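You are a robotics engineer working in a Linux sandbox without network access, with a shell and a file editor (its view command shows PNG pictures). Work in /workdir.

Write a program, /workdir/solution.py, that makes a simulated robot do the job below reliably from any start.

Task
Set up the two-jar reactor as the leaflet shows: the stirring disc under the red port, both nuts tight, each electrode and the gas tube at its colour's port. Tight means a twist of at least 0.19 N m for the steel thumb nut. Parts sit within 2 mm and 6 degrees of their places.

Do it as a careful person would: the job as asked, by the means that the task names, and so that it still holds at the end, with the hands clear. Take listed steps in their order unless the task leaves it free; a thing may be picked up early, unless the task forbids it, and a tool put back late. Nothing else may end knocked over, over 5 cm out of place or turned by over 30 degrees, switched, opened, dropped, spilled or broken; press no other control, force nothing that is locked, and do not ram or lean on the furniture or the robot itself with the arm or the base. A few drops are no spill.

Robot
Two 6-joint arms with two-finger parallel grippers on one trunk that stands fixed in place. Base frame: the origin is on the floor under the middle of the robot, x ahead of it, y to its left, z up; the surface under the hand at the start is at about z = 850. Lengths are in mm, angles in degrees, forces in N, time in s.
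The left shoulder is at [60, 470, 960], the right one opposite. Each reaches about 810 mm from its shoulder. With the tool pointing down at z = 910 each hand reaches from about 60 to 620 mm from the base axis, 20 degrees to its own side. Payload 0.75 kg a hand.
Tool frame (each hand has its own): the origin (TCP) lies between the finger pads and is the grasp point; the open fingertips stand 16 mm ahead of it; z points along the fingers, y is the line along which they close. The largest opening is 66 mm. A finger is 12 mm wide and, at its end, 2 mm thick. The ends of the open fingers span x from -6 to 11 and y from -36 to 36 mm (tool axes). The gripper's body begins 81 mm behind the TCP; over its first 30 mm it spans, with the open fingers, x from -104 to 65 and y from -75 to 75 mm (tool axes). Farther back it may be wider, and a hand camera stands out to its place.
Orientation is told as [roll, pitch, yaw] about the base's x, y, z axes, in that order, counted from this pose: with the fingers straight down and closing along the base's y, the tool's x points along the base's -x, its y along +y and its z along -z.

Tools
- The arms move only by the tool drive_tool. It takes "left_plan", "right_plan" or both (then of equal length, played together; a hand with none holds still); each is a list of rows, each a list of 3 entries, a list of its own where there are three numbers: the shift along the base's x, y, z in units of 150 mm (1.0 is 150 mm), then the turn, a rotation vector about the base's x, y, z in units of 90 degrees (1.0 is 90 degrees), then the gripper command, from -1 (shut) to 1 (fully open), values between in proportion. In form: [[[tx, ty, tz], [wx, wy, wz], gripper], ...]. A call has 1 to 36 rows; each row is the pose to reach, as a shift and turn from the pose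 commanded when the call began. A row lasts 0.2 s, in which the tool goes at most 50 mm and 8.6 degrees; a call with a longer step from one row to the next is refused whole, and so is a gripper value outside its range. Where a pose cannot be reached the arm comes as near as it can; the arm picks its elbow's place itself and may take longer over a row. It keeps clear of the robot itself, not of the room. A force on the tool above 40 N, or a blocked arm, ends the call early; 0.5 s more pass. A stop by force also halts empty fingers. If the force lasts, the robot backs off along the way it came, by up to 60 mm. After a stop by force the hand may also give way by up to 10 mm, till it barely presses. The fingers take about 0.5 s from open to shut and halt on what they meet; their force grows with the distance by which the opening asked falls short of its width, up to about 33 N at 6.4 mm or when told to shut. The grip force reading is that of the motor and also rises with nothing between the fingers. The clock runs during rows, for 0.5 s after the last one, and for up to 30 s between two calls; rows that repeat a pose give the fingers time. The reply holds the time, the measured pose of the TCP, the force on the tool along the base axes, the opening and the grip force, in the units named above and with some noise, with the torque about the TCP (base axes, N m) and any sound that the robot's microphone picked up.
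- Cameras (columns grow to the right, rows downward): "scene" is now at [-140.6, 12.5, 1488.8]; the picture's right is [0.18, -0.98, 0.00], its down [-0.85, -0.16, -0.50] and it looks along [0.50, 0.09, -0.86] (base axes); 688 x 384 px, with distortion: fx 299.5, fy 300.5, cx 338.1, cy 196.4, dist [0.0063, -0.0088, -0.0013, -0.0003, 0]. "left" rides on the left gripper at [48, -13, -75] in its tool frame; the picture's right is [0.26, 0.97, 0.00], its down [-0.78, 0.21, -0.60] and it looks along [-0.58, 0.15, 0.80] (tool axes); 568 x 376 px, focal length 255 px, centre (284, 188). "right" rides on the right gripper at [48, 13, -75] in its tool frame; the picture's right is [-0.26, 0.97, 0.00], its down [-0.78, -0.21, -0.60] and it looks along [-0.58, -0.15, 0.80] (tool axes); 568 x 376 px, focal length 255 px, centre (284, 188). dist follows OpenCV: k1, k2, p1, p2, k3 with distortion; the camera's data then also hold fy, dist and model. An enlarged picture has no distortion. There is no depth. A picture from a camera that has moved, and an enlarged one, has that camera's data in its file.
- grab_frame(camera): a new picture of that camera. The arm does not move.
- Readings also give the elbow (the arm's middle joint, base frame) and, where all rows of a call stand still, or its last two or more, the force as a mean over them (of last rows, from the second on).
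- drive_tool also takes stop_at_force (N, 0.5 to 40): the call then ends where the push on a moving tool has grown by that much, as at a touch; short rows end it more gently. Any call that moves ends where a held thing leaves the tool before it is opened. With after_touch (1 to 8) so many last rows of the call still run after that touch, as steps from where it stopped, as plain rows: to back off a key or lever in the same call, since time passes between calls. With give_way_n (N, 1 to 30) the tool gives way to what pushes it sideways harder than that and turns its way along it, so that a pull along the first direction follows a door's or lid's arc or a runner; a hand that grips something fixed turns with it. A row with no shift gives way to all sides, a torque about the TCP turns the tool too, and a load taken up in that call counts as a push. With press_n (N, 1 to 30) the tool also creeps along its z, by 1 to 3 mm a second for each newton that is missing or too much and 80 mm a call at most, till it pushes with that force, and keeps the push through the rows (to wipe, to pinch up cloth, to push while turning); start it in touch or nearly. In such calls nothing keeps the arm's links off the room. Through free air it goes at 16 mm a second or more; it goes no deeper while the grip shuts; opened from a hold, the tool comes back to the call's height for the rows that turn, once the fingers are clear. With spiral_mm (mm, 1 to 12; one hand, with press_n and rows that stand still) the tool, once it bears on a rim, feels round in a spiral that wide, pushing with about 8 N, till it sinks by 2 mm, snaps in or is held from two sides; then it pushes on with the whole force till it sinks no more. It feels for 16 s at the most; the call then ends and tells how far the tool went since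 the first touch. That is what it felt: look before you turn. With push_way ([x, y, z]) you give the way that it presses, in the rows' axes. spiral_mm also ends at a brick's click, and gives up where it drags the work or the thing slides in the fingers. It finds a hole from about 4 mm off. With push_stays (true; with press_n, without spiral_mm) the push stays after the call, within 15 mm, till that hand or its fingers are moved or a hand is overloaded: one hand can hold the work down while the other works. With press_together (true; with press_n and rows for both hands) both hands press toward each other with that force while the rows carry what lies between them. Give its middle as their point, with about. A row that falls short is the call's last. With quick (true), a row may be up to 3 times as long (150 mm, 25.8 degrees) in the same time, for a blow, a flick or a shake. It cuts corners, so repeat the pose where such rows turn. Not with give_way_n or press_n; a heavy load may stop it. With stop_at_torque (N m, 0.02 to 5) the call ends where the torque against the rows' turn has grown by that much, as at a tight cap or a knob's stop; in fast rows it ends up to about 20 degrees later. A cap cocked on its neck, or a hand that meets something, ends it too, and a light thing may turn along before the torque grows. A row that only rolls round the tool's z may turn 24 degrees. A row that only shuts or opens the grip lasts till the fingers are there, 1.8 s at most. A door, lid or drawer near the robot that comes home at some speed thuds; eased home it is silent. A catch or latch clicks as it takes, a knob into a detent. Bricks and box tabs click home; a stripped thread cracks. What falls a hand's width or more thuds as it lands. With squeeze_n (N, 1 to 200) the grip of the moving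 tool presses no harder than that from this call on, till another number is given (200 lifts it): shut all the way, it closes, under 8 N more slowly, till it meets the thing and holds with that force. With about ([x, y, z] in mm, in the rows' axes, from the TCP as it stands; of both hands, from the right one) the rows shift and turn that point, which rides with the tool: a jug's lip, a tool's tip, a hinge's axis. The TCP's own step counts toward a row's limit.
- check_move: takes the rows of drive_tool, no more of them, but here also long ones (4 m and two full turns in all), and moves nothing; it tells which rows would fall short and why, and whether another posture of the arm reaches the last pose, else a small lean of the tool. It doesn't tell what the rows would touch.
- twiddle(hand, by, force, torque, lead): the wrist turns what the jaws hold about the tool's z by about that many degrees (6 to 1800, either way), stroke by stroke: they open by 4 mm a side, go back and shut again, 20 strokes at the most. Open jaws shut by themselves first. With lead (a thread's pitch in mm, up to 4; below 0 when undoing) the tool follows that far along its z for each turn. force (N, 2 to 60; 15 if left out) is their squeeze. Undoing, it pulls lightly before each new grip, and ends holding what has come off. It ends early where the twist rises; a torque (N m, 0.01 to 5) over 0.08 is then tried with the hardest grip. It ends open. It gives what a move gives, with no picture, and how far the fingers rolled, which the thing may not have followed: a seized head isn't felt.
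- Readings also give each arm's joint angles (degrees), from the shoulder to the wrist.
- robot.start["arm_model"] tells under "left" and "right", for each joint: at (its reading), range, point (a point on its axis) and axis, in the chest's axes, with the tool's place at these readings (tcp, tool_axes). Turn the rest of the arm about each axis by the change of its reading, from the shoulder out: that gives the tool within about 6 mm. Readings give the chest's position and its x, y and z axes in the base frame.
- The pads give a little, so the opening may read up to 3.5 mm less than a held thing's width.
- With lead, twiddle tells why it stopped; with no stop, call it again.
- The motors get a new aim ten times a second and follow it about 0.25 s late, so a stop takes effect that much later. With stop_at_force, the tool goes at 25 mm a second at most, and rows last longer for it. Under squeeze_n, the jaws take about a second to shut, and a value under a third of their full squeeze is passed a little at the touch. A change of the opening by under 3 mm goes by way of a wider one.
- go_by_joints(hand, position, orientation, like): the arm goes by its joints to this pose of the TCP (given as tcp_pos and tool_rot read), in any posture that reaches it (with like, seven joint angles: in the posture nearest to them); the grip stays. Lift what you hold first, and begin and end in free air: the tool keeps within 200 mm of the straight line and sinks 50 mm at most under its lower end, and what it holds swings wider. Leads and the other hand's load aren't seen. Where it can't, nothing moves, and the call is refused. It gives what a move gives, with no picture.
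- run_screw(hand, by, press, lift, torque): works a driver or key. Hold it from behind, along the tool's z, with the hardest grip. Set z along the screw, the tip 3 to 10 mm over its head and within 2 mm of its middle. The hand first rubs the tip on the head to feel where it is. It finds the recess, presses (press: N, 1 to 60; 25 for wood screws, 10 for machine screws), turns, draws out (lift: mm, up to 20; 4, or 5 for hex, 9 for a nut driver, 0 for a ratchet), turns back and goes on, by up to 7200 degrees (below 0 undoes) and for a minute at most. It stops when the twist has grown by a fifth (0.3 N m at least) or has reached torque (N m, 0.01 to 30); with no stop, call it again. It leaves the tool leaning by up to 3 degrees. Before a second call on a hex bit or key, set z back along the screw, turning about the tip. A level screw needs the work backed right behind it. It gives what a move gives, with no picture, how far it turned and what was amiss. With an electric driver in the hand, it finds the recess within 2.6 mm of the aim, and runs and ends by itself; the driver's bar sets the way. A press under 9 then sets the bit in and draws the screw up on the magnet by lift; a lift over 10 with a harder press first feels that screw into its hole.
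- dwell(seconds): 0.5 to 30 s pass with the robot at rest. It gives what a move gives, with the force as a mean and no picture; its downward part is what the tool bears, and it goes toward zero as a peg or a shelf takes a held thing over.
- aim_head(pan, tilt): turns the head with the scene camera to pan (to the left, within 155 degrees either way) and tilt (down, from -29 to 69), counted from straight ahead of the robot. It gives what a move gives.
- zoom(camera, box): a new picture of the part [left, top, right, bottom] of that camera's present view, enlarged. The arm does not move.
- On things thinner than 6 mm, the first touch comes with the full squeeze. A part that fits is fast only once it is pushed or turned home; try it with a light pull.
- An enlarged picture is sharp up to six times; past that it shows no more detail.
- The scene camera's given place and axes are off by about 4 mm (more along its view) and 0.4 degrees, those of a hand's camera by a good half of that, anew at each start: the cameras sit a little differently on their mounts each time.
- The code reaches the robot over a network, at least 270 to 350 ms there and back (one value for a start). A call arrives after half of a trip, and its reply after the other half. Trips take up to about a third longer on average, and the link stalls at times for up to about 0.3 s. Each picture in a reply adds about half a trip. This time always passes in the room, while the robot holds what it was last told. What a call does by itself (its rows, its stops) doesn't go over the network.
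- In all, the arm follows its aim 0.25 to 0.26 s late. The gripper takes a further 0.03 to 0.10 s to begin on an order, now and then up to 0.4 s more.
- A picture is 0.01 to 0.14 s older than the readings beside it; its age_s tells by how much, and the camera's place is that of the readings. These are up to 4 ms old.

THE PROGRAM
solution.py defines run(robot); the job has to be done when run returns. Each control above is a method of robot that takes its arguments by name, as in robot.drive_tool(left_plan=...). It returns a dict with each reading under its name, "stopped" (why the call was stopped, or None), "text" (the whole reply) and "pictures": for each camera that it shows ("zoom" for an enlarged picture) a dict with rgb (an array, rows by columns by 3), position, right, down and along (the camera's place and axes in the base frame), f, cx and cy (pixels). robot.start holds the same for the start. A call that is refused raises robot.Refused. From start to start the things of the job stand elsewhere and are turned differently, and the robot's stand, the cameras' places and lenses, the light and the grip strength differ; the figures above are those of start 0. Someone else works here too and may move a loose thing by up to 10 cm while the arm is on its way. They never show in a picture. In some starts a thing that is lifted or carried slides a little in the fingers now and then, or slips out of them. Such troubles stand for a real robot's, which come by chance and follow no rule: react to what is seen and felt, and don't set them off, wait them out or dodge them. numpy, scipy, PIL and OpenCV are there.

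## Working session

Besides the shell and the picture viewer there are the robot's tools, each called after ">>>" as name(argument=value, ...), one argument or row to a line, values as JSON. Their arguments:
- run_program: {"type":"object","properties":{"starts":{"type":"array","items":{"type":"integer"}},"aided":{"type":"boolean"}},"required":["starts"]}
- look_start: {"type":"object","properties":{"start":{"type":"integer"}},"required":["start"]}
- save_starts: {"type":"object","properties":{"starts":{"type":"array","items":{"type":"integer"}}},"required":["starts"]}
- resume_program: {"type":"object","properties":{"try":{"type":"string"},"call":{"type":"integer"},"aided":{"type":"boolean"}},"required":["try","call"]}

Start 0 reads:
time_s: 0.0
left_tcp_pos: [266.5, 112.4, 1073.5]
left_tool_rot: [0.8, 0.5, -0.2]
left_wrist_force: [-0.5, -0.1, -0.2]
left_wrist_torque: [0.01, 0.03, 0.01]
left_grip_width: 66.2
left_gripper_force: 0.1
left_joint angles: [60.0, 11.4, 0.0, 72.6, 0.1, 96.9, 59.7]
left_elbow: [118.6, 366.1, 1242.3]
right_tcp_pos: [266.1, -112.0, 1073.5]
right_tool_rot: [-0.8, 0.4, 0.1]
right_wrist_force: [0.4, 0.3, 0.6]
right_wrist_torque: [0.02, 0.01, 0.01]
right_grip_width: 65.9
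right_gripper_force: 0.1
right_joint angles: [60.0, 11.4, 0.0, 72.6, 0.0, 96.8, 59.8]
right_elbow: [119.6, -367.0, 1242.3]
chest position: [-0.1, 0.1, 960.1]
chest axes: [[1.0, -0.0002, 0.0], [0.0002, 1.0, 0.0], [0.0, 0.0, 1.0]]
head pan, tilt: [10.6, 59.8]
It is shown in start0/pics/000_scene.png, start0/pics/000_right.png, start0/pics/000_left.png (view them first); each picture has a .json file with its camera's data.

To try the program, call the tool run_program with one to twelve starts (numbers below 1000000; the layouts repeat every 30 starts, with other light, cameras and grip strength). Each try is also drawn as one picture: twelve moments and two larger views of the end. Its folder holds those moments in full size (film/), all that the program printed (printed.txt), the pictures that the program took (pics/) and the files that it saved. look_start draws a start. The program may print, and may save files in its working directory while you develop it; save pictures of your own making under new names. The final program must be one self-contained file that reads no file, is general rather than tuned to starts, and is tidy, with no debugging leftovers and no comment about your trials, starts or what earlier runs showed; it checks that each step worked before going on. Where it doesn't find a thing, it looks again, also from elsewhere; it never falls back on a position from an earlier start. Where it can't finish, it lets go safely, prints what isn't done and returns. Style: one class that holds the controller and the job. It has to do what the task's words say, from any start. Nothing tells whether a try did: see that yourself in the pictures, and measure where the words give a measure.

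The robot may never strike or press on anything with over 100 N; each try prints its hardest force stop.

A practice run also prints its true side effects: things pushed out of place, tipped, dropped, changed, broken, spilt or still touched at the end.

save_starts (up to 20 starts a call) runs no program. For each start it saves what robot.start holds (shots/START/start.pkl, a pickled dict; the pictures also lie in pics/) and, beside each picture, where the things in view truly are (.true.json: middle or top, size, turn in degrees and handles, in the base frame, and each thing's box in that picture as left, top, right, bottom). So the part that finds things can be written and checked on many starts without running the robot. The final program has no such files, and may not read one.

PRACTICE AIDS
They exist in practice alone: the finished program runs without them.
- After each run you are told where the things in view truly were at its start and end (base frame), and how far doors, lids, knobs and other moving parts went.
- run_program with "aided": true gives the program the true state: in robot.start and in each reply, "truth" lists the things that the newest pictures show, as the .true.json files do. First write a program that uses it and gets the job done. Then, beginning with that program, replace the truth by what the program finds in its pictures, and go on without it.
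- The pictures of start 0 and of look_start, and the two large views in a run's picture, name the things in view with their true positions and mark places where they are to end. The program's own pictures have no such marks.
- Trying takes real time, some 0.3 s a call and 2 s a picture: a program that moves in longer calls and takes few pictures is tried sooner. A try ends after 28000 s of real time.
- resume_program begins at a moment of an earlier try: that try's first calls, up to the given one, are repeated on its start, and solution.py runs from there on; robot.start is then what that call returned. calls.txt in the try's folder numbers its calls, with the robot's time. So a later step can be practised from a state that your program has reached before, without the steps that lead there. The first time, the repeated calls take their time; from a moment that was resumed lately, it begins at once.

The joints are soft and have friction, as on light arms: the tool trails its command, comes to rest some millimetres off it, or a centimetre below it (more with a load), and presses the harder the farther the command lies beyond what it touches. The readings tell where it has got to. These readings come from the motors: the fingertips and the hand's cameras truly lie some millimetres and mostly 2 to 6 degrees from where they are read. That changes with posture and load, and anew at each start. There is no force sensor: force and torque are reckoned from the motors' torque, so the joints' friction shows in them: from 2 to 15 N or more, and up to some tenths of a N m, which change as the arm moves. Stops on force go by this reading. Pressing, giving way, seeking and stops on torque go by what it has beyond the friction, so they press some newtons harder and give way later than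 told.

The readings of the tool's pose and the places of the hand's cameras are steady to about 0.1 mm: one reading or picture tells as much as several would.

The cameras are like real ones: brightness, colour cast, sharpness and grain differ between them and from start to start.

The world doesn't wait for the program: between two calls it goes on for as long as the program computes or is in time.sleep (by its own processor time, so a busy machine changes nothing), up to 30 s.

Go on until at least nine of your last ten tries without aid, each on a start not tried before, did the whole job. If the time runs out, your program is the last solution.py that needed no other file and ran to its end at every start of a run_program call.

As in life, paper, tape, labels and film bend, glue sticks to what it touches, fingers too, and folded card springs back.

```bash
cd /workdir; ls -laR . | head -50; nproc; free -g; python3 -V; python3 -c "import cv2, scipy, numpy; print(cv2.__version__, scipy.__version__, numpy.__version__)"; pip list 2>/dev/null
```

```text
.:
total 16
drwxr-xr-x  4 agent agent 4096 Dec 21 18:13 .
drwxr-xr-x 22 root  root  4096 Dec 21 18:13 ..
drwxr-xr-x  2 agent agent 4096 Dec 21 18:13 pics
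drwxr-xr-x  3 agent agent 4096 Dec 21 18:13 start0

./pics:
total 8
drwxr-xr-x 2 agent agent 4096 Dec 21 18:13 .
drwxr-xr-x 4 agent agent 4096 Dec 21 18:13 ..

./start0:
total 12
drwxr-xr-x 3 agent agent 4096 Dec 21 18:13 .
drwxr-xr-x 4 agent agent 4096 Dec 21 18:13 ..
drwxr-xr-x 2 agent agent 4096 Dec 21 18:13 pics

./start0/pics:
total 972
drwxr-xr-x 2 agent agent   4096 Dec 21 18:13 .
drwxr-xr-x 3 agent agent   4096 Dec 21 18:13 ..
-rw-r--r-- 1 agent agent    194 Jan  1  1970 000_left.json
-rw-r--r-- 1 agent agent 303282 Jan  1  1970 000_left.png
-rw-r--r-- 1 agent agent    196 Jan  1  1970 000_right.json
-rw-r--r-- 1 agent agent 296305 Jan  1  1970 000_right.png
-rw-r--r-- 1 agent agent    275 Jan  1  1970 000_scene.json
-rw-r--r-- 1 agent agent 365815 Jan  1  1970 000_scene.png
2
               total        used        free      shared  buff/cache   available
Mem:               3           0           3           0           0           3
Swap:              0           0           0
Python 3.13.15
4.12.0 1.16.1 2.3.5
```

View /workdir/start0/pics/000_scene.png

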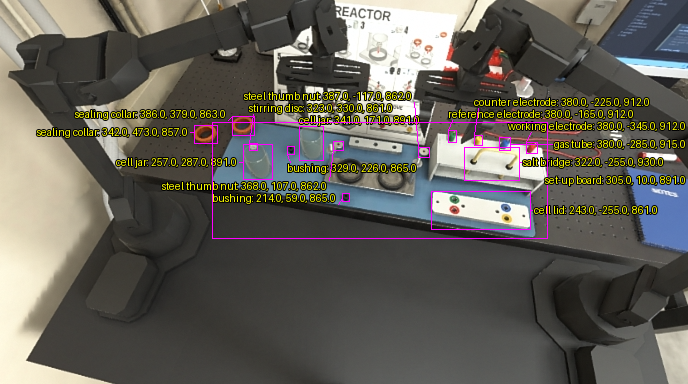

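View /workdir/start0/pics/000_right.png

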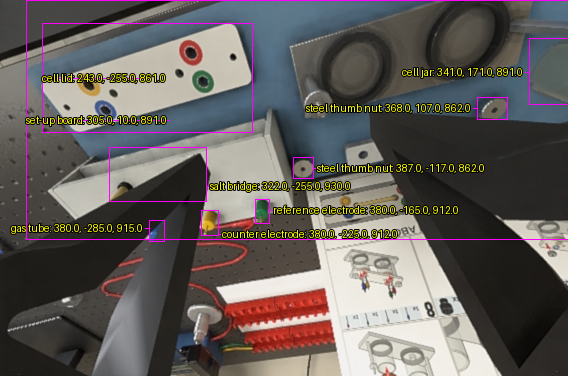

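View /workdir/start0/pics/000_left.png

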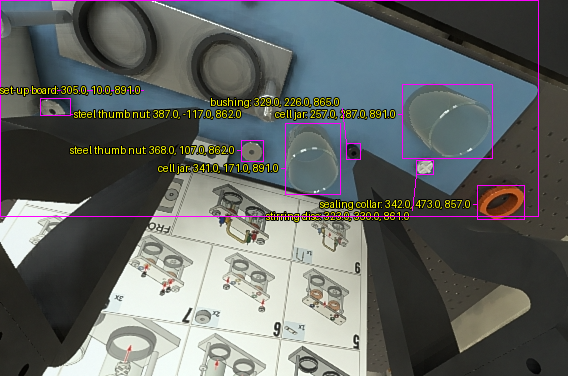

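>>> save_starts(
  starts=[0,1,2,3,4,5,6,7,8,9,10,11,12,13,14,15,16,17,18,19],
)

```text
shots/0: start.pkl, pics/000_scene.true.json, pics/000_right.true.json, pics/000_left.true.json
shots/1: start.pkl, pics/000_scene.true.json, pics/000_right.true.json, pics/000_left.true.json
shots/2: start.pkl, pics/000_scene.true.json, pics/000_right.true.json, pics/000_left.true.json
shots/3: start.pkl, pics/000_scene.true.json, pics/000_right.true.json, pics/000_left.true.json
shots/4: start.pkl, pics/000_scene.true.json, pics/000_right.true.json, pics/000_left.true.json
shots/5: start.pkl, pics/000_scene.true.json, pics/000_right.true.json, pics/000_left.true.json
shots/6: start.pkl, pics/000_scene.true.json, pics/000_right.true.json, pics/000_left.true.json
shots/7: start.pkl, pics/000_scene.true.json, pics/000_right.true.json, pics/000_left.true.json
shots/8: start.pkl, pics/000_scene.true.json, pics/000_right.true.json, pics/000_left.true.json
shots/9: start.pkl, pics/000_scene.true.json, pics/000_right.true.json, pics/000_left.true.json
shots/10: start.pkl, pics/000_scene.true.json, pics/000_right.true.json, pics/000_left.true.json
shots/11: start.pkl, pics/000_scene.true.json, pics/000_right.true.json, pics/000_left.true.json
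shots/12: start.pkl, pics/000_scene.true.json, pics/000_right.true.json, pics/000_left.true.json
shots/13: start.pkl, pics/000_scene.true.json, pics/000_right.true.json, pics/000_left.true.json
shots/14: start.pkl, pics/000_scene.true.json, pics/000_right.true.json, pics/000_left.true.json
shots/15: start.pkl, pics/000_scene.true.json, pics/000_right.true.json, pics/000_left.true.json
shots/16: start.pkl, pics/000_scene.true.json, pics/000_right.true.json, pics/000_left.true.json
shots/17: start.pkl, pics/000_scene.true.json, pics/000_right.true.json, pics/000_left.true.json
shots/18: start.pkl, pics/000_scene.true.json, pics/000_right.true.json, pics/000_left.true.json
shots/19: start.pkl, pics/000_scene.true.json, pics/000_right.true.json, pics/000_left.true.json
```

```bash
cd /workdir; cat start0/pics/*.json; ls shots shots/0 shots/0/pics; cat shots/0/pics/*scene*.true.json
```

```text
{"position": [220.2, 98.9, 1149.3], "right": [-0.2519, 0.9676, 0.0157], "down": [0.7815, 0.1938, 0.593], "along": [0.5708, 0.1617, -0.8051], "f": 255.3, "cx": 284.0, "cy": 188.0, "age_s": 0.103}{"position": [218.6, -98.5, 1147.8], "right": [0.2542, 0.9671, -0.0146], "down": [0.7803, -0.1962, 0.5938], "along": [0.5714, -0.1623, -0.8045], "f": 255.3, "cx": 284.0, "cy": 188.0, "age_s": 0.1}{"position": [-140.6, 12.5, 1488.8], "right": [0.1845, -0.9828, 0.0], "down": [-0.849, -0.1594, -0.5038], "along": [0.4951, 0.0929, -0.8638], "f": 299.5, "cx": 338.1, "cy": 196.4, "fy": 300.5, "dist": [0.0063, -0.0088, -0.0013, -0.0003, 0], "model": "radial", "age_s": 0.082}shots:
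0
1
10
11
12
13
14
15
16
17
18
19
2
3
4
5
6
7
8
9

shots/0:
pics
start.pkl

shots/0/pics:
000_left.json
000_left.png
000_left.true.json
000_right.json
000_right.png
000_right.true.json
000_scene.json
000_scene.png
000_scene.true.json
{"time_s": 0.0, "things": [{"name": "cell jar", "centre": [257.0, 287.0, 891.0], "size": [57.0, 57.0, 70.0], "yaw": -3.0, "tilt": 0, "foot_top_z": [856.0, 926.0], "box": [243, 144, 272, 179]}, {"name": "sealing collar", "centre": [342.0, 473.0, 857.0], "size": [58.0, 58.0, 15.0], "yaw": 102.0, "tilt": 0, "foot_top_z": [850.0, 865.0], "box": [194, 125, 217, 143]}, {"name": "cell jar", "centre": [341.0, 171.0, 891.0], "size": [57.0, 57.0, 70.0], "yaw": 94.0, "tilt": 0, "foot_top_z": [856.0, 926.0], "box": [299, 126, 323, 160]}, {"name": "sealing collar", "centre": [386.0, 379.0, 863.0], "size": [58.0, 58.0, 15.0], "yaw": -17.0, "tilt": 0, "foot_top_z": [856.0, 871.0], "box": [232, 116, 254, 135]}, {"name": "stirring disc", "centre": [323.0, 330.0, 861.0], "size": [20.0, 20.0, 10.0], "yaw": 68.0, "tilt": 0, "foot_top_z": [856.0, 866.0], "box": [249, 143, 257, 150]}, {"name": "cell lid", "centre": [243.0, -255.0, 861.0], "size": [220.0, 56.0, 10.0], "yaw": -90.0, "tilt": 0, "foot_top_z": [856.0, 866.0], "box": [431, 191, 530, 229]}, {"name": "bushing", "centre": [329.0, 226.0, 865.0], "size": [16.0, 16.0, 18.0], "yaw": 105.0, "tilt": 0, "foot_top_z": [856.0, 874.0], "box": [287, 146, 294, 154]}, {"name": "bushing", "centre": [214.0, 59.0, 865.0], "size": [16.0, 16.0, 18.0], "yaw": 155.0, "tilt": 0, "foot_top_z": [856.0, 874.0], "box": [342, 193, 349, 201]}, {"name": "working electrode", "centre": [380.0, -345.0, 912.0], "size": [14.0, 14.0, 102.0], "yaw": -90.0, "tilt": 0, "foot_top_z": [861.0, 963.0], "box": [526, 142, 537, 153]}, {"name": "reference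 electrode", "centre": [380.0, -165.0, 912.0], "size": [14.0, 14.0, 102.0], "yaw": -90.0, "tilt": 0, "foot_top_z": [861.0, 963.0], "box": [448, 130, 456, 142]}, {"name": "counter electrode", "centre": [380.0, -225.0, 912.0], "size": [14.0, 14.0, 102.0], "yaw": -90.0, "tilt": 0, "foot_top_z": [861.0, 963.0], "box": [474, 135, 482, 145]}, {"name": "gas tube", "centre": [380.0, -285.0, 915.0], "size": [16.0, 16.0, 104.0], "yaw": -90.0, "tilt": 0, "foot_top_z": [863.0, 967.0], "box": [499, 137, 510, 150]}, {"name": "salt bridge", "centre": [322.0, -255.0, 930.0], "size": [92.0, 14.0, 117.0], "yaw": -90.0, "tilt": 0, "foot_top_z": [871.0, 988.0], "box": [464, 147, 519, 180]}, {"name": "steel thumb nut", "centre": [368.0, 107.0, 862.0], "size": [26.0, 26.0, 13.0], "yaw": 74.0, "tilt": 0, "foot_top_z": [856.0, 869.0], "box": [333, 141, 343, 150]}, {"name": "steel thumb nut", "centre": [387.0, -117.0, 862.0], "size": [26.0, 26.0, 13.0], "yaw": -25.0, "tilt": 0, "foot_top_z": [856.0, 869.0], "box": [418, 147, 429, 157]}, {"name": "set-up board", "centre": [305.0, 10.0, 891.0], "size": [780.0, 215.0, 83.0], "yaw": -90.0, "tilt": 0, "foot_top_z": [850.0, 933.0], "box": [212, 122, 547, 238]}]}
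```

```bash
cd /workdir; python3 -c "
import pickle,numpy as np
s=pickle.load(open('shots/0/start.pkl','rb'))
for k,v in s.items():
    if k=='pictures':
        for c,p in v.items(): print(c,{a:(b.shape if hasattr(b,'shape') else b) for a,b in p.items()})
    else: print(k,v)
"
python3 - <<'E'
import json
for i in range(20):
    t=json.load(open(f'/workdir/shots/{i}/pics/000_scene.true.json'))['things']
    print(i,' | '.join(f"{x['name'][:9]} {x['centre'][0]:.0f},{x['centre'][1]:.0f},{x['foot_top_z'][0]:.0f} y{x['yaw']:.0f}" for x in t))
E
```

```text
stopped None
text time_s: 0.0
left_tcp_pos: [266.5, 112.4, 1073.5]
left_tool_rot: [0.8, 0.5, -0.2]
left_wrist_force: [-0.5, -0.1, -0.2]
left_wrist_torque: [0.01, 0.03, 0.01]
left_grip_width: 66.2
left_gripper_force: 0.1
left_joint angles: [60.0, 11.4, 0.0, 72.6, 0.1, 96.9, 59.7]
left_elbow: [118.6, 366.1, 1242.3]
right_tcp_pos: [266.1, -112.0, 1073.5]
right_tool_rot: [-0.8, 0.4, 0.1]
right_wrist_force: [0.4, 0.3, 0.6]
right_wrist_torque: [0.02, 0.01, 0.01]
right_grip_width: 65.9
right_gripper_force: 0.1
right_joint angles: [60.0, 11.4, 0.0, 72.6, 0.0, 96.8, 59.8]
right_elbow: [119.6, -367.0, 1242.3]
chest position: [-0.1, 0.1, 960.1]
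chest axes: [[1.0, -0.0002, 0.0], [0.0002, 1.0, 0.0], [0.0, 0.0, 1.0]]
head pan, tilt: [10.6, 59.8]
time_s 0.0
left_tcp_pos [266.5, 112.4, 1073.5]
left_tool_rot [0.8, 0.5, -0.2]
left_wrist_force [-0.5, -0.1, -0.2]
left_wrist_torque [0.01, 0.03, 0.01]
left_grip_width 66.2
left_gripper_force 0.1
left_joint angles [60.0, 11.4, 0.0, 72.6, 0.1, 96.9, 59.7]
left_elbow [118.6, 366.1, 1242.3]
right_tcp_pos [266.1, -112.0, 1073.5]
right_tool_rot [-0.8, 0.4, 0.1]
right_wrist_force [0.4, 0.3, 0.6]
right_wrist_torque [0.02, 0.01, 0.01]
right_grip_width 65.9
right_gripper_force 0.1
right_joint angles [60.0, 11.4, 0.0, 72.6, 0.0, 96.8, 59.8]
right_elbow [119.6, -367.0, 1242.3]
chest position [-0.1, 0.1, 960.1]
chest axes [[1.0, -0.0002, 0.0], [0.0002, 1.0, 0.0], [0.0, 0.0, 1.0]]
head pan, tilt [10.6, 59.8]
scene {'position': (3,), 'right': (3,), 'down': (3,), 'along': (3,), 'f': 299.5, 'cx': 338.1, 'cy': 196.4, 'fy': 300.5, 'dist': (5,), 'model': 'radial', 'age_s': 0.082, 'rgb': (384, 688, 3)}
right {'position': (3,), 'right': (3,), 'down': (3,), 'along': (3,), 'f': 255.3, 'cx': 284.0, 'cy': 188.0, 'age_s': 0.1, 'rgb': (376, 568, 3)}
left {'position': (3,), 'right': (3,), 'down': (3,), 'along': (3,), 'f': 255.3, 'cx': 284.0, 'cy': 188.0, 'age_s': 0.103, 'rgb': (376, 568, 3)}
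arm_model {'left': {'at': [59.98, 11.44, 0.0, 72.63, 0.07, 96.89, 59.75], 'range': [[-175.0, 175.0], [-104.0, 70.0], [0.0, 0.0], [2.0, 178.0], [-175.0, 175.0], [-105.0, 126.0], [-175.0, 175.0]], 'point': [[60.0, 470.0, -48.1], [60.0, 470.0, 0.0], [60.0, 470.0, 0.0], [119.0, 367.9, 282.2], [218.5, 195.7, 302.9], [268.3, 109.6, 313.2], [267.3, 111.0, 208.5]], 'axis': [[0.0, 0.0, -1.0], [0.8659, 0.5003, 0.0], [0.0, 0.0, 0.0], [0.8659, 0.5003, 0.0], [-0.4976, 0.8612, -0.1032], [0.8659, 0.5002, -0.0012], [0.0095, -0.014, 0.9999]], 'slides': [False, False, False, False, False, False, False], 'tcp': [266.4, 112.4, 113.5], 'tool_axes': [[-1.0, 0.0034, 0.0087], [0.0035, 0.9999, 0.014], [-0.0087, 0.014, -0.9999]]}, 'right': {'at': [60.04, 11.44, 0.0, 72.63, 0.02, 96.82, 59.85], 'range': [[-175.0, 175.0], [-104.0, 70.0], [0.0, 0.0], [2.0, 178.0], [-175.0, 175.0], [-105.0, 126.0], [-175.0, 175.0]], 'point': [[60.0, -470.0, -48.0], [60.0, -470.0, 0.0], [60.0, -470.0, 0.0], [118.9, -367.9, 282.2], [218.2, -195.5, 302.9], [267.9, -109.4, 313.2], [267.0, -110.8, 208.5]], 'axis': [[0.0, 0.0, 1.0], [-0.8664, 0.4994, 0.0], [0.0, 0.0, 0.0], [-0.8664, 0.4994, 0.0], [0.4967, 0.8617, 0.1032], [-0.8664, 0.4994, 0.0003], [-0.008, -0.0134, -0.9999]], 'slides': [False, False, False, False, False, False, False], 'tcp': [266.4, -112.0, 113.5], 'tool_axes': [[-1.0, -0.0025, 0.0073], [-0.0026, 0.9999, -0.0133], [-0.0072, -0.0134, -0.9999]]}}
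0 cell jar 257,287,856 y-3 | sealing c 342,473,850 y102 | cell jar 341,171,856 y94 | sealing c 386,379,856 y-17 | stirring  323,330,856 y68 | cell lid 243,-255,856 y-90 | bushing 329,226,856 y105 | bushing 214,59,856 y155 | working e 380,-345,861 y-90 | reference 380,-165,861 y-90 | counter e 380,-225,861 y-90 | gas tube 380,-285,863 y-90 | salt brid 322,-255,871 y-90 | steel thu 368,107,856 y74 | steel thu 387,-117,856 y-25 | set-up bo 305,10,850 y-90
1 cell jar 378,298,856 y-40 | sealing c 379,439,856 y55 | cell jar 491,229,856 y-28 | sealing c 524,431,856 y49 | stirring  446,349,856 y126 | cell lid 393,-205,856 y-90 | bushing 378,191,856 y80 | bushing 349,-6,856 y-178 | working e 530,-295,861 y-90 | reference 530,-115,861 y-90 | counter e 530,-175,861 y-90 | gas tube 530,-235,863 y-90 | salt brid 472,-205,871 y-90 | steel thu 530,165,856 y-90 | steel thu 525,-55,856 y-80 | jar stand 435,60,856 y-90
2 cell jar 357,190,856 y-90 | sealing c 339,317,856 y94 | cell jar 455,190,856 y-90 | sealing c 431,302,856 y-114 | stirring  383,408,848 y29 | cell lid 369,-293,856 y91 | bushing 454,-19,854 y-96 | bushing 309,107,856 y59 | working e 480,-345,861 y-90 | reference 480,-165,861 y-90 | counter e 480,-225,861 y-90 | gas tube 480,-285,863 y-90 | salt brid 422,-255,871 y-90 | steel thu 480,115,856 y-90 | jar stand 385,10,856 y-90 | set-up bo 405,10,850 y-90
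3 cell jar 357,140,856 y-90 | sealing c 460,226,856 y175 | cell jar 447,149,856 y96 | sealing c 379,401,850 y-96 | stirring  422,288,856 y31 | cell lid 356,-339,856 y75 | bushing 301,221,856 y172 | bushing 307,136,856 y-84 | working e 480,-395,861 y-90 | reference 480,-215,861 y-90 | counter e 480,-275,861 y-90 | gas tube 480,-335,863 y-90 | salt brid 422,-305,871 y-90 | steel thu 471,46,856 y-104 | steel thu 480,-145,856 y-90 | set-up bo 405,-40,850 y-90
4 cell jar 369,182,856 y-70 | sealing c 334,334,856 y36 | cell jar 474,200,856 y-5 | sealing c 395,482,850 y54 | cell lid 352,-318,856 y98 | bushing 396,-151,856 y-89 | bushing 485,288,856 y-88 | working e 480,-345,861 y-90 | reference 480,-165,861 y-90 | counter e 480,-225,861 y-90 | gas tube 480,-285,863 y-90 | salt brid 422,-255,871 y-90 | steel thu 480,115,856 y-90 | steel thu 480,-95,856 y-90 | set-up bo 405,10,850 y-90 | jar stand 385,10,856 y-90
5 cell jar 357,190,856 y-90 | sealing c 339,351,856 y21 | cell jar 446,224,856 y138 | sealing c 488,374,856 y-75 | stirring  371,459,850 y46 | cell lid 319,-252,856 y-90 | bushing 447,4,856 y49 | bushing 389,-152,856 y126 | bushing 552,-163,850 y75 | working e 480,-345,861 y-90 | reference 480,-165,861 y-90 | counter e 480,-225,861 y-90 | gas tube 480,-285,863 y-90 | salt brid 422,-255,871 y-90 | steel thu 478,126,856 y101 | notebook 430,-695,850 y-94
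6 cell jar 251,173,856 y-132 | sealing c 231,328,856 y-160 | cell jar 362,299,856 y39 | sealing c 345,465,850 y-42 | stirring  305,362,856 y-90 | cell lid 243,-255,856 y-90 | bushing 352,55,856 y134 | bushing 353,-54,856 y32 | working e 380,-345,861 y-90 | reference 380,-165,861 y-90 | counter e 380,-225,861 y-90 | gas tube 380,-285,863 y-90 | salt brid 322,-255,871 y-90 | steel thu 380,115,856 y-90 | steel thu 380,-95,856 y-90 | jar stand 285,10,856 y-90
7 cell jar 221,399,856 y99 | sealing c 229,507,846 y49 | cell jar 355,290,856 y-90 | sealing c 306,397,856 y-152 | stirring  338,511,850 y-166 | cell lid 243,-155,856 y-90 | bushing 204,311,856 y76 | bushing 220,110,856 y145 | bushing 351,96,856 y137 | working e 380,-245,861 y-90 | reference 380,-65,861 y-90 | counter e 380,-125,861 y-90 | gas tube 380,-185,863 y-90 | salt brid 322,-155,871 y-90 | steel thu 380,215,856 y-90 | steel thu 365,7,856 y44
8 cell jar 257,240,856 y-90 | sealing c 266,507,850 y-48 | cell jar 355,240,856 y-90 | sealing c 417,419,848 y-98 | stirring  323,420,856 y-173 | cell lid 243,-205,856 y-90 | bushing 346,107,856 y179 | bushing 450,-174,850 y11 | working e 380,-295,861 y-90 | reference 380,-115,861 y-90 | counter e 380,-175,861 y-90 | gas tube 380,-235,863 y-90 | salt brid 322,-205,871 y-90 | steel thu 380,165,856 y-90 | steel thu 359,50,856 y-168 | set-up bo 305,60,850 y-90
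9 cell jar 288,233,856 y30 | sealing c 369,360,856 y91 | cell jar 405,240,856 y-90 | sealing c 272,432,856 y29 | stirring  355,412,856 y-90 | cell lid 293,-205,856 y-90 | bushing 499,378,850 y-83 | bushing 262,327,856 y26 | bushing 400,23,856 y-45 | working e 430,-295,861 y-90 | reference 430,-115,861 y-90 | counter e 430,-175,861 y-90 | gas tube 430,-235,863 y-90 | salt brid 372,-205,871 y-90 | steel thu 400,129,856 y87 | steel thu 430,-45,856 y-90
10 cell jar 407,240,856 y-90 | sealing c 391,438,856 y-178 | cell jar 505,240,856 y-90 | sealing c 477,460,848 y5 | stirring  446,336,856 y149 | cell lid 401,-263,856 y101 | bushing 529,348,856 y-33 | working e 530,-295,861 y-90 | reference 530,-115,861 y-90 | counter e 530,-175,861 y-90 | gas tube 530,-235,863 y-90 | salt brid 472,-205,871 y-90 | steel thu 530,165,856 y-90 | steel thu 530,-45,856 y-90 | jar stand 435,60,856 y-90 | notebook 480,-645,850 y-94
11 cell jar 251,213,856 y11 | sealing c 222,319,856 y89 | cell jar 355,190,856 y-90 | sealing c 256,404,847 y17 | stirring  325,380,856 y-2 | cell lid 243,-255,856 y-90 | bushing 336,309,856 y22 | bushing 451,-149,850 y127 | bushing 202,-33,856 y-44 | working e 380,-345,861 y-90 | reference 380,-165,861 y-90 | counter e 380,-225,861 y-90 | gas tube 380,-285,863 y-90 | salt brid 322,-255,871 y-90 | steel thu 359,134,856 y-11 | steel thu 380,-95,856 y-90
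12 cell jar 290,353,856 y-109 | sealing c 449,468,856 y144 | cell jar 405,290,856 y-90 | sealing c 405,385,856 y-90 | stirring  331,570,850 y73 | cell lid 293,-155,856 y-90 | bushing 273,87,856 y81 | bushing 258,-18,856 y136 | bushing 501,-47,850 y56 | working e 430,-245,861 y-90 | reference 430,-65,861 y-90 | counter e 430,-125,861 y-90 | gas tube 430,-185,863 y-90 | salt brid 372,-155,871 y-90 | steel thu 430,215,856 y-90 | steel thu 436,22,856 y93
13 cell jar 407,190,856 y-90 | sealing c 449,304,856 y-91 | cell jar 492,195,856 y100 | sealing c 377,387,856 y-51 | cell lid 373,-244,856 y-88 | bushing 547,174,856 y-1 | bushing 352,222,856 y48 | bushing 370,-50,856 y-140 | working e 530,-345,861 y-90 | reference 530,-165,861 y-90 | counter e 530,-225,861 y-90 | gas tube 530,-285,863 y-90 | salt brid 472,-255,871 y-90 | steel thu 507,17,856 y-87 | notebook 480,-695,850 y-94 | jar stand 435,10,856 y-90
14 cell jar 220,180,856 y130 | sealing c 257,285,856 y-90 | cell jar 355,190,856 y-90 | sealing c 348,318,856 y-43 | stirring  287,393,856 y77 | cell lid 243,-255,856 y-90 | bushing 225,-9,856 y110 | bushing 225,-42,856 y72 | bushing 203,96,856 y103 | working e 380,-345,861 y-90 | reference 380,-165,861 y-90 | counter e 380,-225,861 y-90 | gas tube 380,-285,863 y-90 | salt brid 322,-255,871 y-90 | steel thu 357,82,856 y-12 | steel thu 380,-95,856 y-90
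15 cell jar 422,159,856 y121 | sealing c 408,427,850 y-87 | cell jar 505,140,856 y-90 | sealing c 518,322,856 y13 | stirring  448,237,856 y-150 | cell lid 427,-287,856 y-89 | bushing 605,-197,850 y-18 | bushing 497,208,856 y-35 | working e 530,-395,861 y-90 | reference 530,-215,861 y-90 | counter e 530,-275,861 y-90 | gas tube 530,-335,863 y-90 | salt brid 472,-305,871 y-90 | steel thu 507,78,856 y-42 | jar stand 435,-40,856 y-90 | notebook 480,-745,850 y-94
16 cell jar 357,290,856 y-90 | sealing c 468,561,850 y-157 | cell jar 455,290,856 y-90 | sealing c 473,441,856 y-5 | stirring  399,499,856 y-14 | cell lid 350,-229,856 y-90 | bushing 487,110,859 y-90 | bushing 302,247,856 y129 | working e 480,-245,861 y-90 | reference 480,-65,861 y-90 | counter e 480,-125,861 y-90 | gas tube 480,-185,863 y-90 | salt brid 422,-155,871 y-90 | steel thu 480,215,856 y-90 | steel thu 451,1,856 y-8 | notebook 430,-595,850 y-94
17 cell jar 257,340,856 y-90 | sealing c 387,604,850 y-39 | cell jar 355,340,856 y-90 | sealing c 341,449,856 y105 | stirring  277,515,856 y-84 | cell lid 243,-105,856 y-90 | bushing 356,109,856 y-119 | bushing 213,66,856 y14 | bushing 293,7,856 y-16 | reference 380,-15,861 y-90 | counter e 380,-75,861 y-90 | gas tube 380,-135,863 y-90 | salt brid 322,-105,871 y-90 | steel thu 390,252,856 y-18 | steel thu 380,55,856 y-90 | set-up bo 305,160,850 y-90
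18 cell jar 303,222,856 y71 | sealing c 342,350,856 y-145 | cell jar 405,240,856 y-90 | sealing c 438,439,856 y134 | stirring  303,463,850 y87 | cell lid 293,-205,856 y-90 | bushing 262,-15,856 y-89 | bushing 403,69,856 y-2 | working e 430,-295,861 y-90 | reference 430,-115,861 y-90 | counter e 430,-175,861 y-90 | gas tube 430,-235,863 y-90 | salt brid 372,-205,871 y-90 | steel thu 412,149,856 y17 | notebook 380,-645,850 y-94 | jar stand 335,60,856 y-90
19 cell jar 257,240,856 y-90 | sealing c 257,335,856 y-90 | cell jar 369,277,856 y-160 | sealing c 381,439,856 y15 | stirring  282,457,849 y-171 | cell lid 243,-205,856 y-90 | bushing 387,110,859 y-90 | bushing 203,311,856 y-36 | bushing 205,113,856 y-40 | working e 380,-295,861 y-90 | reference 380,-115,861 y-90 | counter e 380,-175,861 y-90 | gas tube 380,-235,863 y-90 | salt brid 322,-205,871 y-90 | steel thu 370,206,856 y12 | steel thu 458,-103,850 y169
```

```bash
cd /workdir; python3 - <<'E'
from PIL import Image
ims=[Image.open(f'shots/{i}/pics/000_scene.png') for i in range(12)]
W=Image.new('RGB',(688*3,384*4))
for i,m in enumerate(ims): W.paste(m,(688*(i%3),384*(i//3)))
W.save('pics/m.png')
E
```

```text
(no output)
```

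View /workdir/pics/m.png

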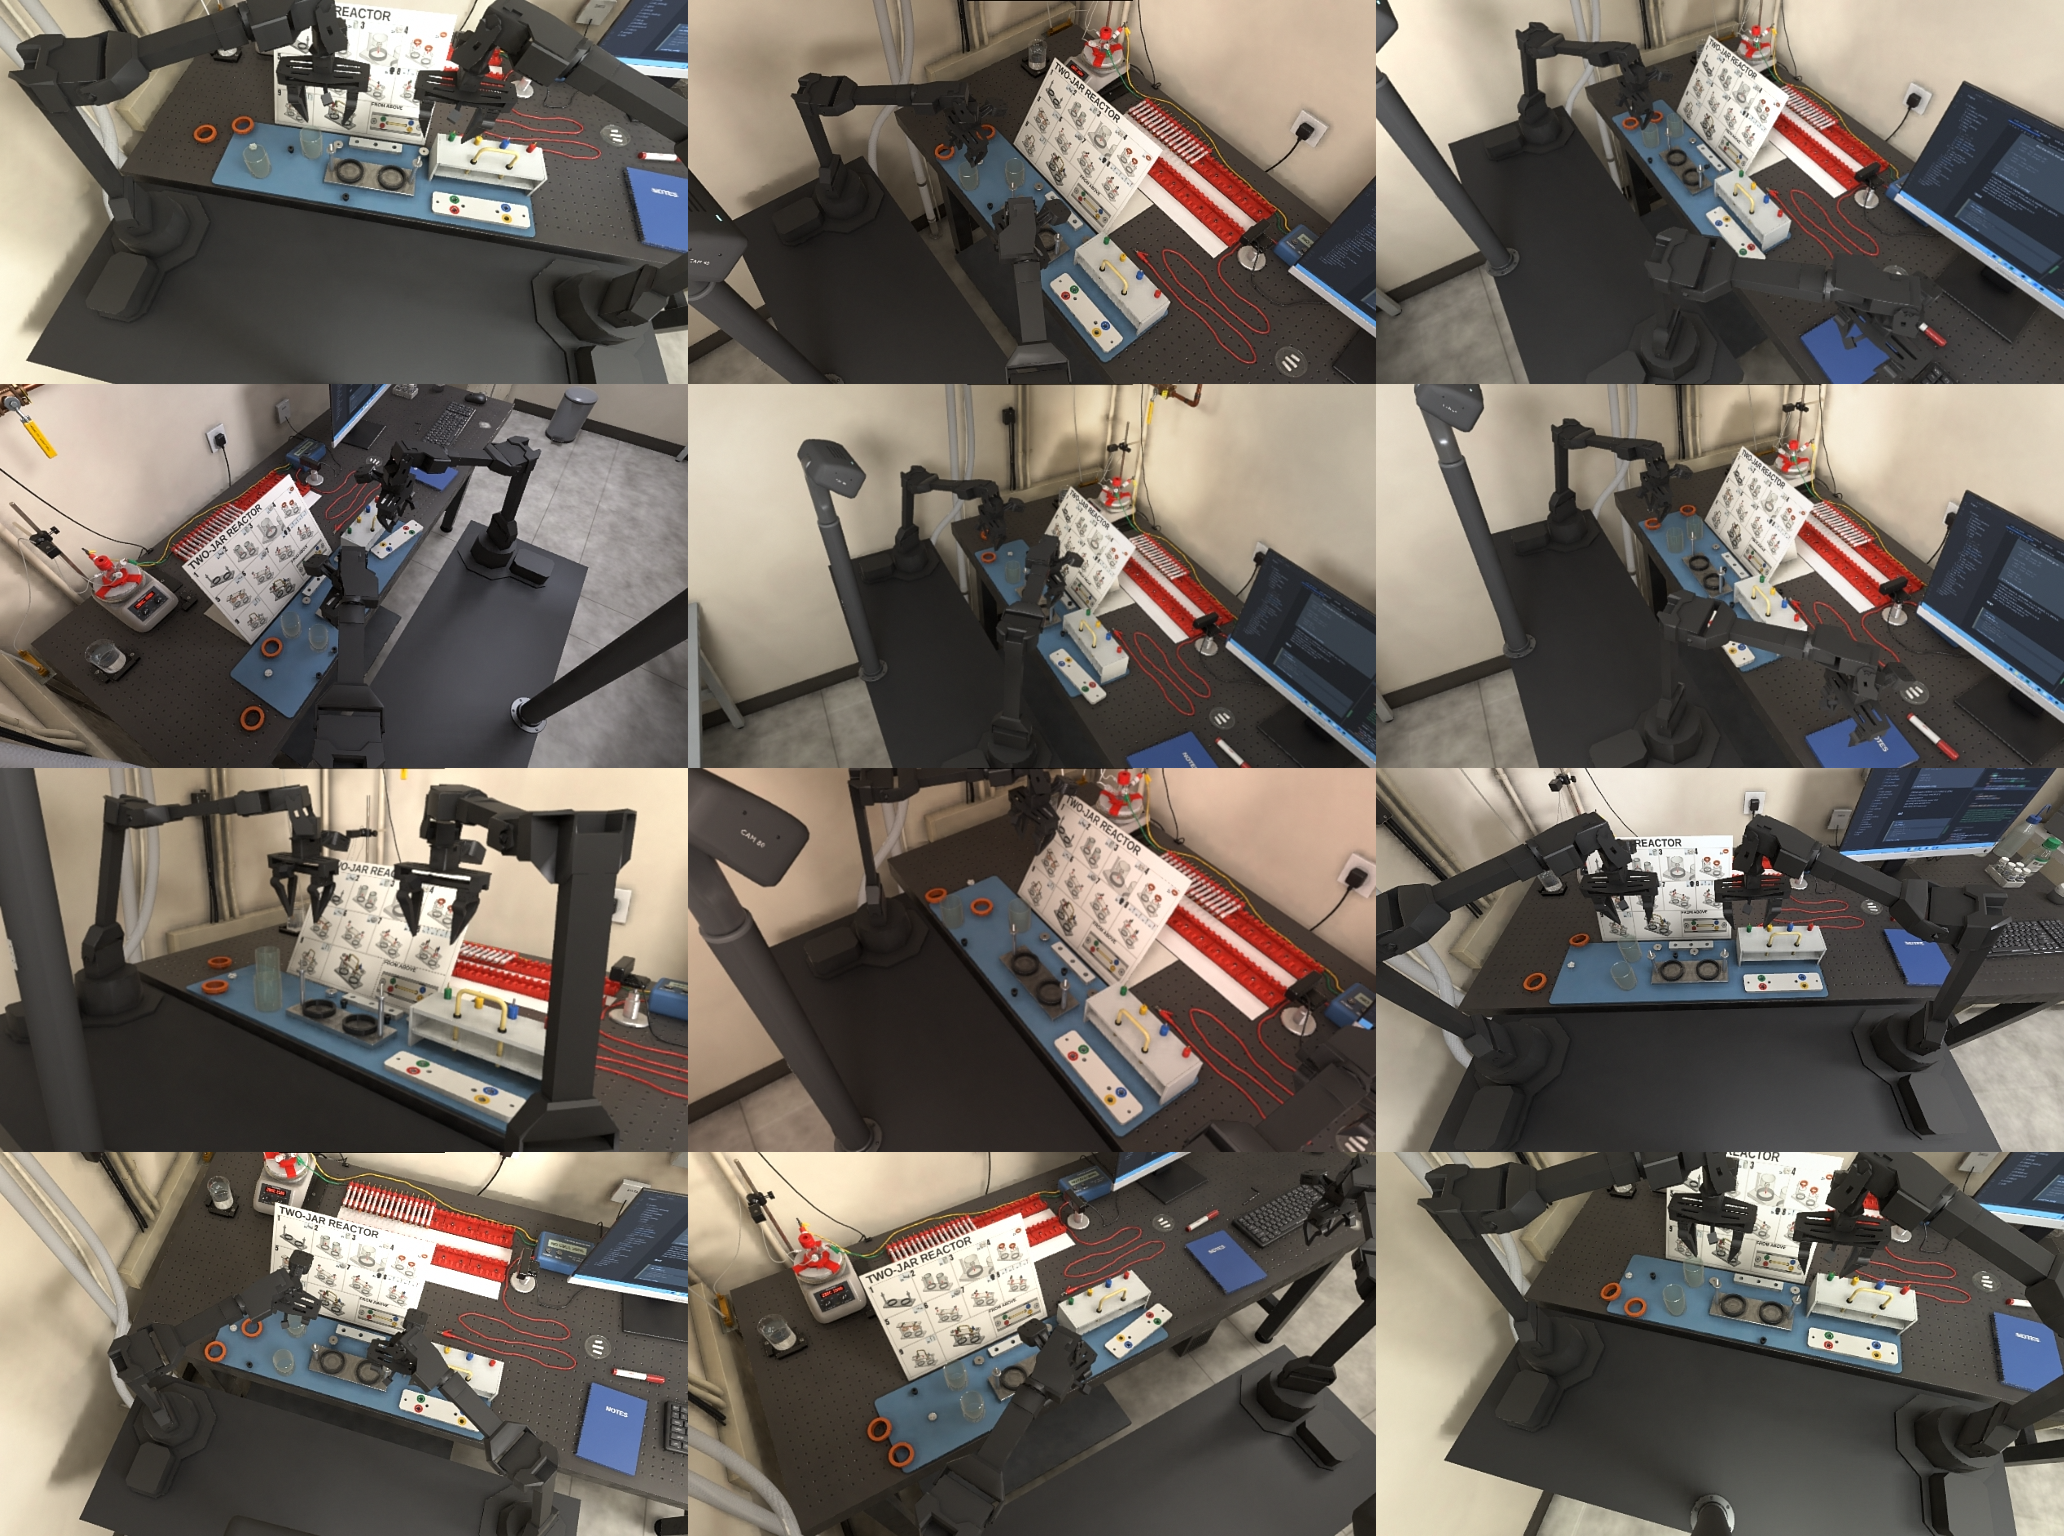

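```bash
cd /workdir; python3 - <<'E'
import pickle,numpy as np
for i in range(20):
    s=pickle.load(open(f'shots/{i}/start.pkl','rb'))
    p=s['pictures']['scene']
    print(i,p['position'],p['along'],p['f'],p['rgb'].shape,s.get('head pan, tilt'),s['left_tcp_pos'],s['left_tool_rot'],s['right_tcp_pos'],s['right_tool_rot'],s['pictures']['left']['f'],s['pictures']['left']['rgb'].shape, s['arm_model']['left']['point'][1], s['chest position'])
E
cat > solution.py <<'E'
import numpy as np
def run(robot):
    rows=lambda d,n:[[[d[0]*(i+1)/n/150,d[1]*(i+1)/n/150,d[2]*(i+1)/n/150],[0,0,0],1] for i in range(n)]
    r=robot.drive_tool(left_plan=rows([0,350,0],12),right_plan=rows([0,-350,0],12))
    print(r['text'])
    print(r.keys(), r['pictures'].keys())
    r=robot.grab_frame(camera='scene')
    print(r['text'])
    r=robot.zoom(camera='scene',box=[265,0,455,140])
    print(r['text'])
    print({k:v for k,v in r['pictures']['zoom'].items() if k!='rgb'}, r['pictures']['zoom']['rgb'].shape)
    r=robot.zoom(camera='scene',box=[275,15,365,75])
    r=robot.zoom(camera='scene',box=[355,20,455,85])
    r=robot.zoom(camera='scene',box=[270,60,360,125])
    r=robot.zoom(camera='scene',box=[345,70,445,140])
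    r=robot.zoom(camera='scene',box=[320,130,435,205])
    r=robot.zoom(camera='scene',box=[425,120,555,240])
    r=robot.zoom(camera='scene',box=[190,110,330,190])
E
```

```text
0 [-140.6   12.5 1488.8] [ 0.4951  0.0929 -0.8638] 299.5 (384, 688, 3) [10.6, 59.8] [266.5, 112.4, 1073.5] [0.8, 0.5, -0.2] [266.1, -112.0, 1073.5] [-0.8, 0.4, 0.1] 255.3 (376, 568, 3) [60.0, 470.0, 0.0] [-0.1, 0.1, 960.1]
1 [ -28.9 -535.5 2058.4] [ 0.3458  0.4669 -0.8139] 515.8 (384, 688, 3) None [350.2, 228.7, 1074.3] [0.6, 0.5, -0.1] [270.9, -100.3, 1094.4] [-0.7, 0.4, 0.3] 255.3 (376, 568, 3) [60.0, 470.0, 0.0] [-0.0, -0.0, 960.1]
2 [ -47.  -807.1 1790.1] [ 0.3615  0.5448 -0.7567] 398.4 (384, 688, 3) None [279.0, 74.2, 1073.3] [0.8, 0.4, -0.2] [307.1, -737.4, 1108.1] [1.2, 1.1, -0.1] 255.3 (376, 568, 3) [60.0, 470.0, 0.0] [0.1, -0.1, 960.0]
3 [  61.5  478.6 1786.3] [ 0.3167 -0.4831 -0.8163] 349.5 (384, 688, 3) None [265.0, 115.8, 1073.9] [0.8, 0.4, -0.2] [313.0, -164.4, 1118.3] [-0.7, 0.5, 0.2] 255.3 (376, 568, 3) [60.0, 470.0, 0.0] [0.1, 0.1, 959.9]
4 [ -240.5 -1153.7  2124.4] [ 0.3358  0.6716 -0.6604] 515.8 (384, 688, 3) None [265.3, 115.4, 1115.9] [0.7, 0.4, -0.2] [315.3, -158.9, 1073.8] [-0.8, 0.5, 0.2] 255.3 (376, 568, 3) [60.0, 470.0, 0.0] [-0.0, -0.0, 959.9]
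5 [ -164.  -1131.5  1918.2] [ 0.3485  0.6751 -0.6502] 515.8 (384, 688, 3) None [268.3, 106.4, 1074.0] [0.7, 0.5, -0.2] [313.5, -730.4, 1062.9] [1.0, 1.3, -0.2] 255.3 (376, 568, 3) [60.0, 470.0, 0.0] [0.1, 0.0, 960.0]
6 [-385.1 -577.7 1307. ] [ 0.7113  0.6157 -0.339 ] 515.8 (384, 688, 3) None [273.8, 93.1, 1073.6] [0.8, 0.4, -0.1] [310.5, -168.7, 1074.2] [-0.6, 0.5, 0.1] 255.3 (376, 568, 3) [60.0, 470.0, 0.0] [-0.2, 0.1, 960.0]
7 [-162.3 -501.9 1796.2] [ 0.3745  0.5437 -0.7511] 515.8 (384, 688, 3) None [409.3, 320.4, 1074.6] [0.3, 0.7, -0.1] [396.2, -470.8, 1069.6] [0.0, 0.7, 0.0] 255.3 (376, 568, 3) [60.0, 470.0, 0.0] [-0.0, -0.0, 960.0]
8 [-133.8   -1.6 1495.2] [ 0.5793 -0.0128 -0.815 ] 254.2 (384, 688, 3) [-1.3, 54.6] [303.6, 182.1, 1074.2] [0.7, 0.5, -0.1] [276.0, -83.9, 1073.1] [-0.7, 0.5, 0.3] 255.3 (376, 568, 3) [60.0, 470.0, 0.0] [0.1, -0.1, 959.9]
9 [-123.2  -47.3 2209.3] [ 0.3466  0.1083 -0.9318] 515.8 (384, 688, 3) None [349.1, 229.9, 1073.7] [0.6, 0.7, -0.2] [281.4, -63.2, 1072.7] [-0.9, 0.4, 0.2] 255.3 (376, 568, 3) [60.0, 470.0, 0.0] [-0.0, 0.0, 960.1]
10 [ -49.6  351.7 1915.6] [ 0.4473 -0.2534 -0.8577] 456.7 (384, 688, 3) None [271.9, 98.0, 1073.5] [0.8, 0.5, -0.2] [321.9, -721.9, 1064.6] [1.1, 1.1, -0.2] 255.3 (376, 568, 3) [60.0, 470.0, 0.0] [0.1, -0.0, 960.0]
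11 [-146.    14.7 1484.3] [ 0.4303  0.1031 -0.8968] 274.5 (384, 688, 3) [13.5, 63.7] [265.1, 116.1, 1073.7] [0.8, 0.4, -0.2] [268.0, -107.6, 1073.8] [-0.6, 0.4, 0.3] 255.3 (376, 568, 3) [60.0, 470.0, 0.0] [0.1, 0.0, 959.9]
12 [-173.8 -413.4 2068.5] [ 0.3788  0.3983 -0.8354] 515.8 (384, 688, 3) None [334.3, 250.6, 1099.1] [0.4, 0.5, -0.1] [284.9, -40.9, 1072.8] [-0.8, 0.5, 0.3] 255.3 (376, 568, 3) [60.0, 470.0, 0.0] [0.1, 0.1, 959.9]
13 [-232.2 -737.1 1680.7] [ 0.5631  0.5154 -0.646 ] 515.8 (384, 688, 3) None [275.0, 87.4, 1073.6] [0.7, 0.6, -0.3] [327.1, -716.0, 1065.0] [1.2, 1.2, -0.1] 255.3 (376, 568, 3) [60.0, 470.0, 0.0] [-0.0, -0.1, 960.0]
14 [-142.3   14.4 1487.6] [ 0.4765  0.1058 -0.8728] 300.3 (384, 688, 3) [12.5, 60.8] [277.3, 80.6, 1073.7] [0.7, 0.4, -0.2] [305.3, -177.9, 1074.2] [-0.6, 0.5, 0.2] 255.3 (376, 568, 3) [60.0, 470.0, 0.0] [0.1, 0.2, 960.1]
15 [ -138.7 -1000.1  2062.7] [ 0.3345  0.5565 -0.7605] 471.0 (384, 688, 3) None [280.9, 64.5, 1072.3] [0.8, 0.6, -0.2] [278.5, -759.8, 1065.2] [1.3, 1.0, -0.1] 255.3 (376, 568, 3) [60.0, 470.0, 0.0] [-0.1, -0.1, 960.0]
16 [-302.5 -666.8 1727. ] [ 0.623   0.4544 -0.6367] 515.8 (384, 688, 3) None [298.5, 190.3, 1098.7] [0.7, 0.5, -0.1] [352.0, -685.8, 1061.1] [0.8, 1.3, -0.1] 255.3 (376, 568, 3) [60.0, 470.0, 0.0] [-0.0, 0.0, 960.1]
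17 [-256.  -351.9 1603.9] [ 0.5712  0.4963 -0.6537] 515.8 (384, 688, 3) None [371.1, 334.0, 1122.6] [0.3, 0.7, -0.1] [284.3, -47.5, 1072.4] [-0.8, 0.5, 0.3] 255.3 (376, 568, 3) [60.0, 470.0, 0.0] [-0.2, -0.2, 960.1]
18 [-177.2  372.5 1888.4] [ 0.5053 -0.2908 -0.8125] 515.8 (384, 688, 3) None [263.4, 119.3, 1073.9] [0.7, 0.5, -0.1] [336.9, -704.9, 1062.9] [0.9, 1.3, -0.2] 255.3 (376, 568, 3) [60.0, 470.0, 0.0] [0.1, 0.1, 960.1]
19 [-330.3 -563.2 1269.3] [ 0.6778  0.663  -0.3178] 515.8 (384, 688, 3) None [263.6, 119.2, 1114.5] [0.7, 0.4, -0.2] [267.5, -109.3, 1073.7] [-0.8, 0.3, 0.2] 255.3 (376, 568, 3) [60.0, 470.0, 0.0] [-0.1, -0.1, 959.9]
```

>>> run_program(
  starts=[0],
  aided=true,
)

```text
start 0: the program ran to its end; ended at 8 s after 10 calls; force stops 0; side effects: none; picture: runs/002_start0/film.png
truly, at the start (base frame, mm): cell jar middle [257.0, 287.0, 891.0], turned -3.0 degrees; sealing collar middle [342.0, 473.0, 857.0], turned 102.0 degrees; cell jar middle [341.0, 171.0, 891.0], turned 94.0 degrees; sealing collar middle [386.0, 379.0, 863.0], turned -17.0 degrees; stirring disc middle [323.0, 330.0, 861.0], turned 68.0 degrees; cell lid middle [243.0, -255.0, 861.0], turned -90.0 degrees; bushing middle [329.0, 226.0, 865.0], turned 105.0 degrees; bushing middle [214.0, 59.0, 865.0], turned 155.0 degrees; working electrode middle [380.0, -345.0, 912.0], turned -90.0 degrees; reference electrode middle [380.0, -165.0, 912.0], turned -90.0 degrees; counter electrode middle [380.0, -225.0, 912.0], turned -90.0 degrees; gas tube middle [380.0, -285.0, 915.0], turned -90.0 degrees; salt bridge middle [322.0, -255.0, 930.0], turned -90.0 degrees; steel thumb nut middle [368.0, 107.0, 862.0], turned 74.0 degrees; steel thumb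 nut middle [387.0, -117.0, 862.0], turned -25.0 degrees; set-up board middle [305.0, 10.0, 891.0], turned -90.0 degrees
truly, at the end (base frame, mm): cell jar middle [257.0, 287.0, 891.0], turned -3.0 degrees; sealing collar middle [342.0, 473.0, 857.0], turned 102.0 degrees; cell jar middle [341.0, 171.0, 891.0], turned 94.0 degrees; sealing collar middle [386.0, 379.0, 863.0], turned -17.0 degrees; stirring disc middle [323.0, 330.0, 861.0], turned 68.0 degrees; cell lid middle [243.0, -255.0, 861.0], turned -90.0 degrees; bushing middle [329.0, 226.0, 865.0], turned 105.0 degrees; bushing middle [214.0, 59.0, 865.0], turned 155.0 degrees; working electrode middle [380.0, -345.0, 912.0], turned -90.0 degrees; reference electrode middle [380.0, -165.0, 912.0], turned -90.0 degrees; counter electrode middle [380.0, -225.0, 912.0], turned -90.0 degrees; gas tube middle [380.0, -285.0, 915.0], turned -90.0 degrees; salt bridge middle [322.0, -255.0, 930.0], turned -90.0 degrees; steel thumb nut middle [368.0, 107.0, 862.0], turned 74.0 degrees; steel thumb nut middle [387.0, -117.0, 862.0], turned -25.0 degrees; notebook middle [330.0, -695.0, 856.0], turned -94.0 degrees
time_s: 3.2
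left_tcp_pos: [269.5, 462.1, 1078.0]
left_tool_rot: [0.1, 0.4, -0.2]
left_wrist_force: [2.6, 0.2, 1.1]
left_wrist_torque: [-0.01, -0.09, 0.01]
left_grip_width: 66.2
left_gripper_force: 0.0
left_joint angles: [2.2, -27.9, 0.0, 113.2, -0.1, 95.2, 2.0]
left_elbow: [-28.6, 475.2, 1254.8]
right_tcp_pos: [267.4, -462.3, 1077.9]
right_tool_rot: [0.3, 0.6, 0.1]
right_wrist_force: [2.3, 0.4, 1.0]
right_wrist_torque: [0.05, -0.09, 0.01]
right_grip_width: 65.9
right_gripper_force: 0.1
right_joint angles: [1.8, -28.3, 0.0, 113.5, 0.3, 95.4, 1.7]
right_elbow: [-32.0, -471.9, 1253.1]
left joints allow a turn about the tool's z of: [170.0, -170.0]
right joints allow a turn about the tool's z of: [170.0, -170.0]
chest position: [-0.1, 0.1, 960.1]
chest axes: [[1.0, 0.0, 0.0], [0.0, 1.0, 0.0], [0.0, 0.0, 1.0]]
head pan, tilt: [10.6, 59.8]
dict_keys(['stopped', 'text', 'time_s', 'left_tcp_pos', 'left_tool_rot', 'left_wrist_force', 'left_wrist_torque', 'left_grip_width', 'left_gripper_force', 'left_joint angles', 'left_elbow', 'right_tcp_pos', 'right_tool_rot', 'right_wrist_force', 'right_wrist_torque', 'right_grip_width', 'right_gripper_force', 'right_joint angles', 'right_elbow', "left joints allow a turn about the tool's z of", "right joints allow a turn about the tool's z of", 'chest position', 'chest axes', 'head pan, tilt', 'truth', 'pictures']) dict_keys([])
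taken
2.75 times; it has an f, cx and cy of its own
{'position': array([-140.6,   12.5, 1488.8]), 'right': array([ 0.1847, -0.9828,  0.    ]), 'down': array([-0.849 , -0.1595, -0.5038]), 'along': array([ 0.4951,  0.093 , -0.8638]), 'f': 823.4, 'cx': 283.8, 'cy': 536.4, 'age_s': 0.09} (382, 688, 3)
```

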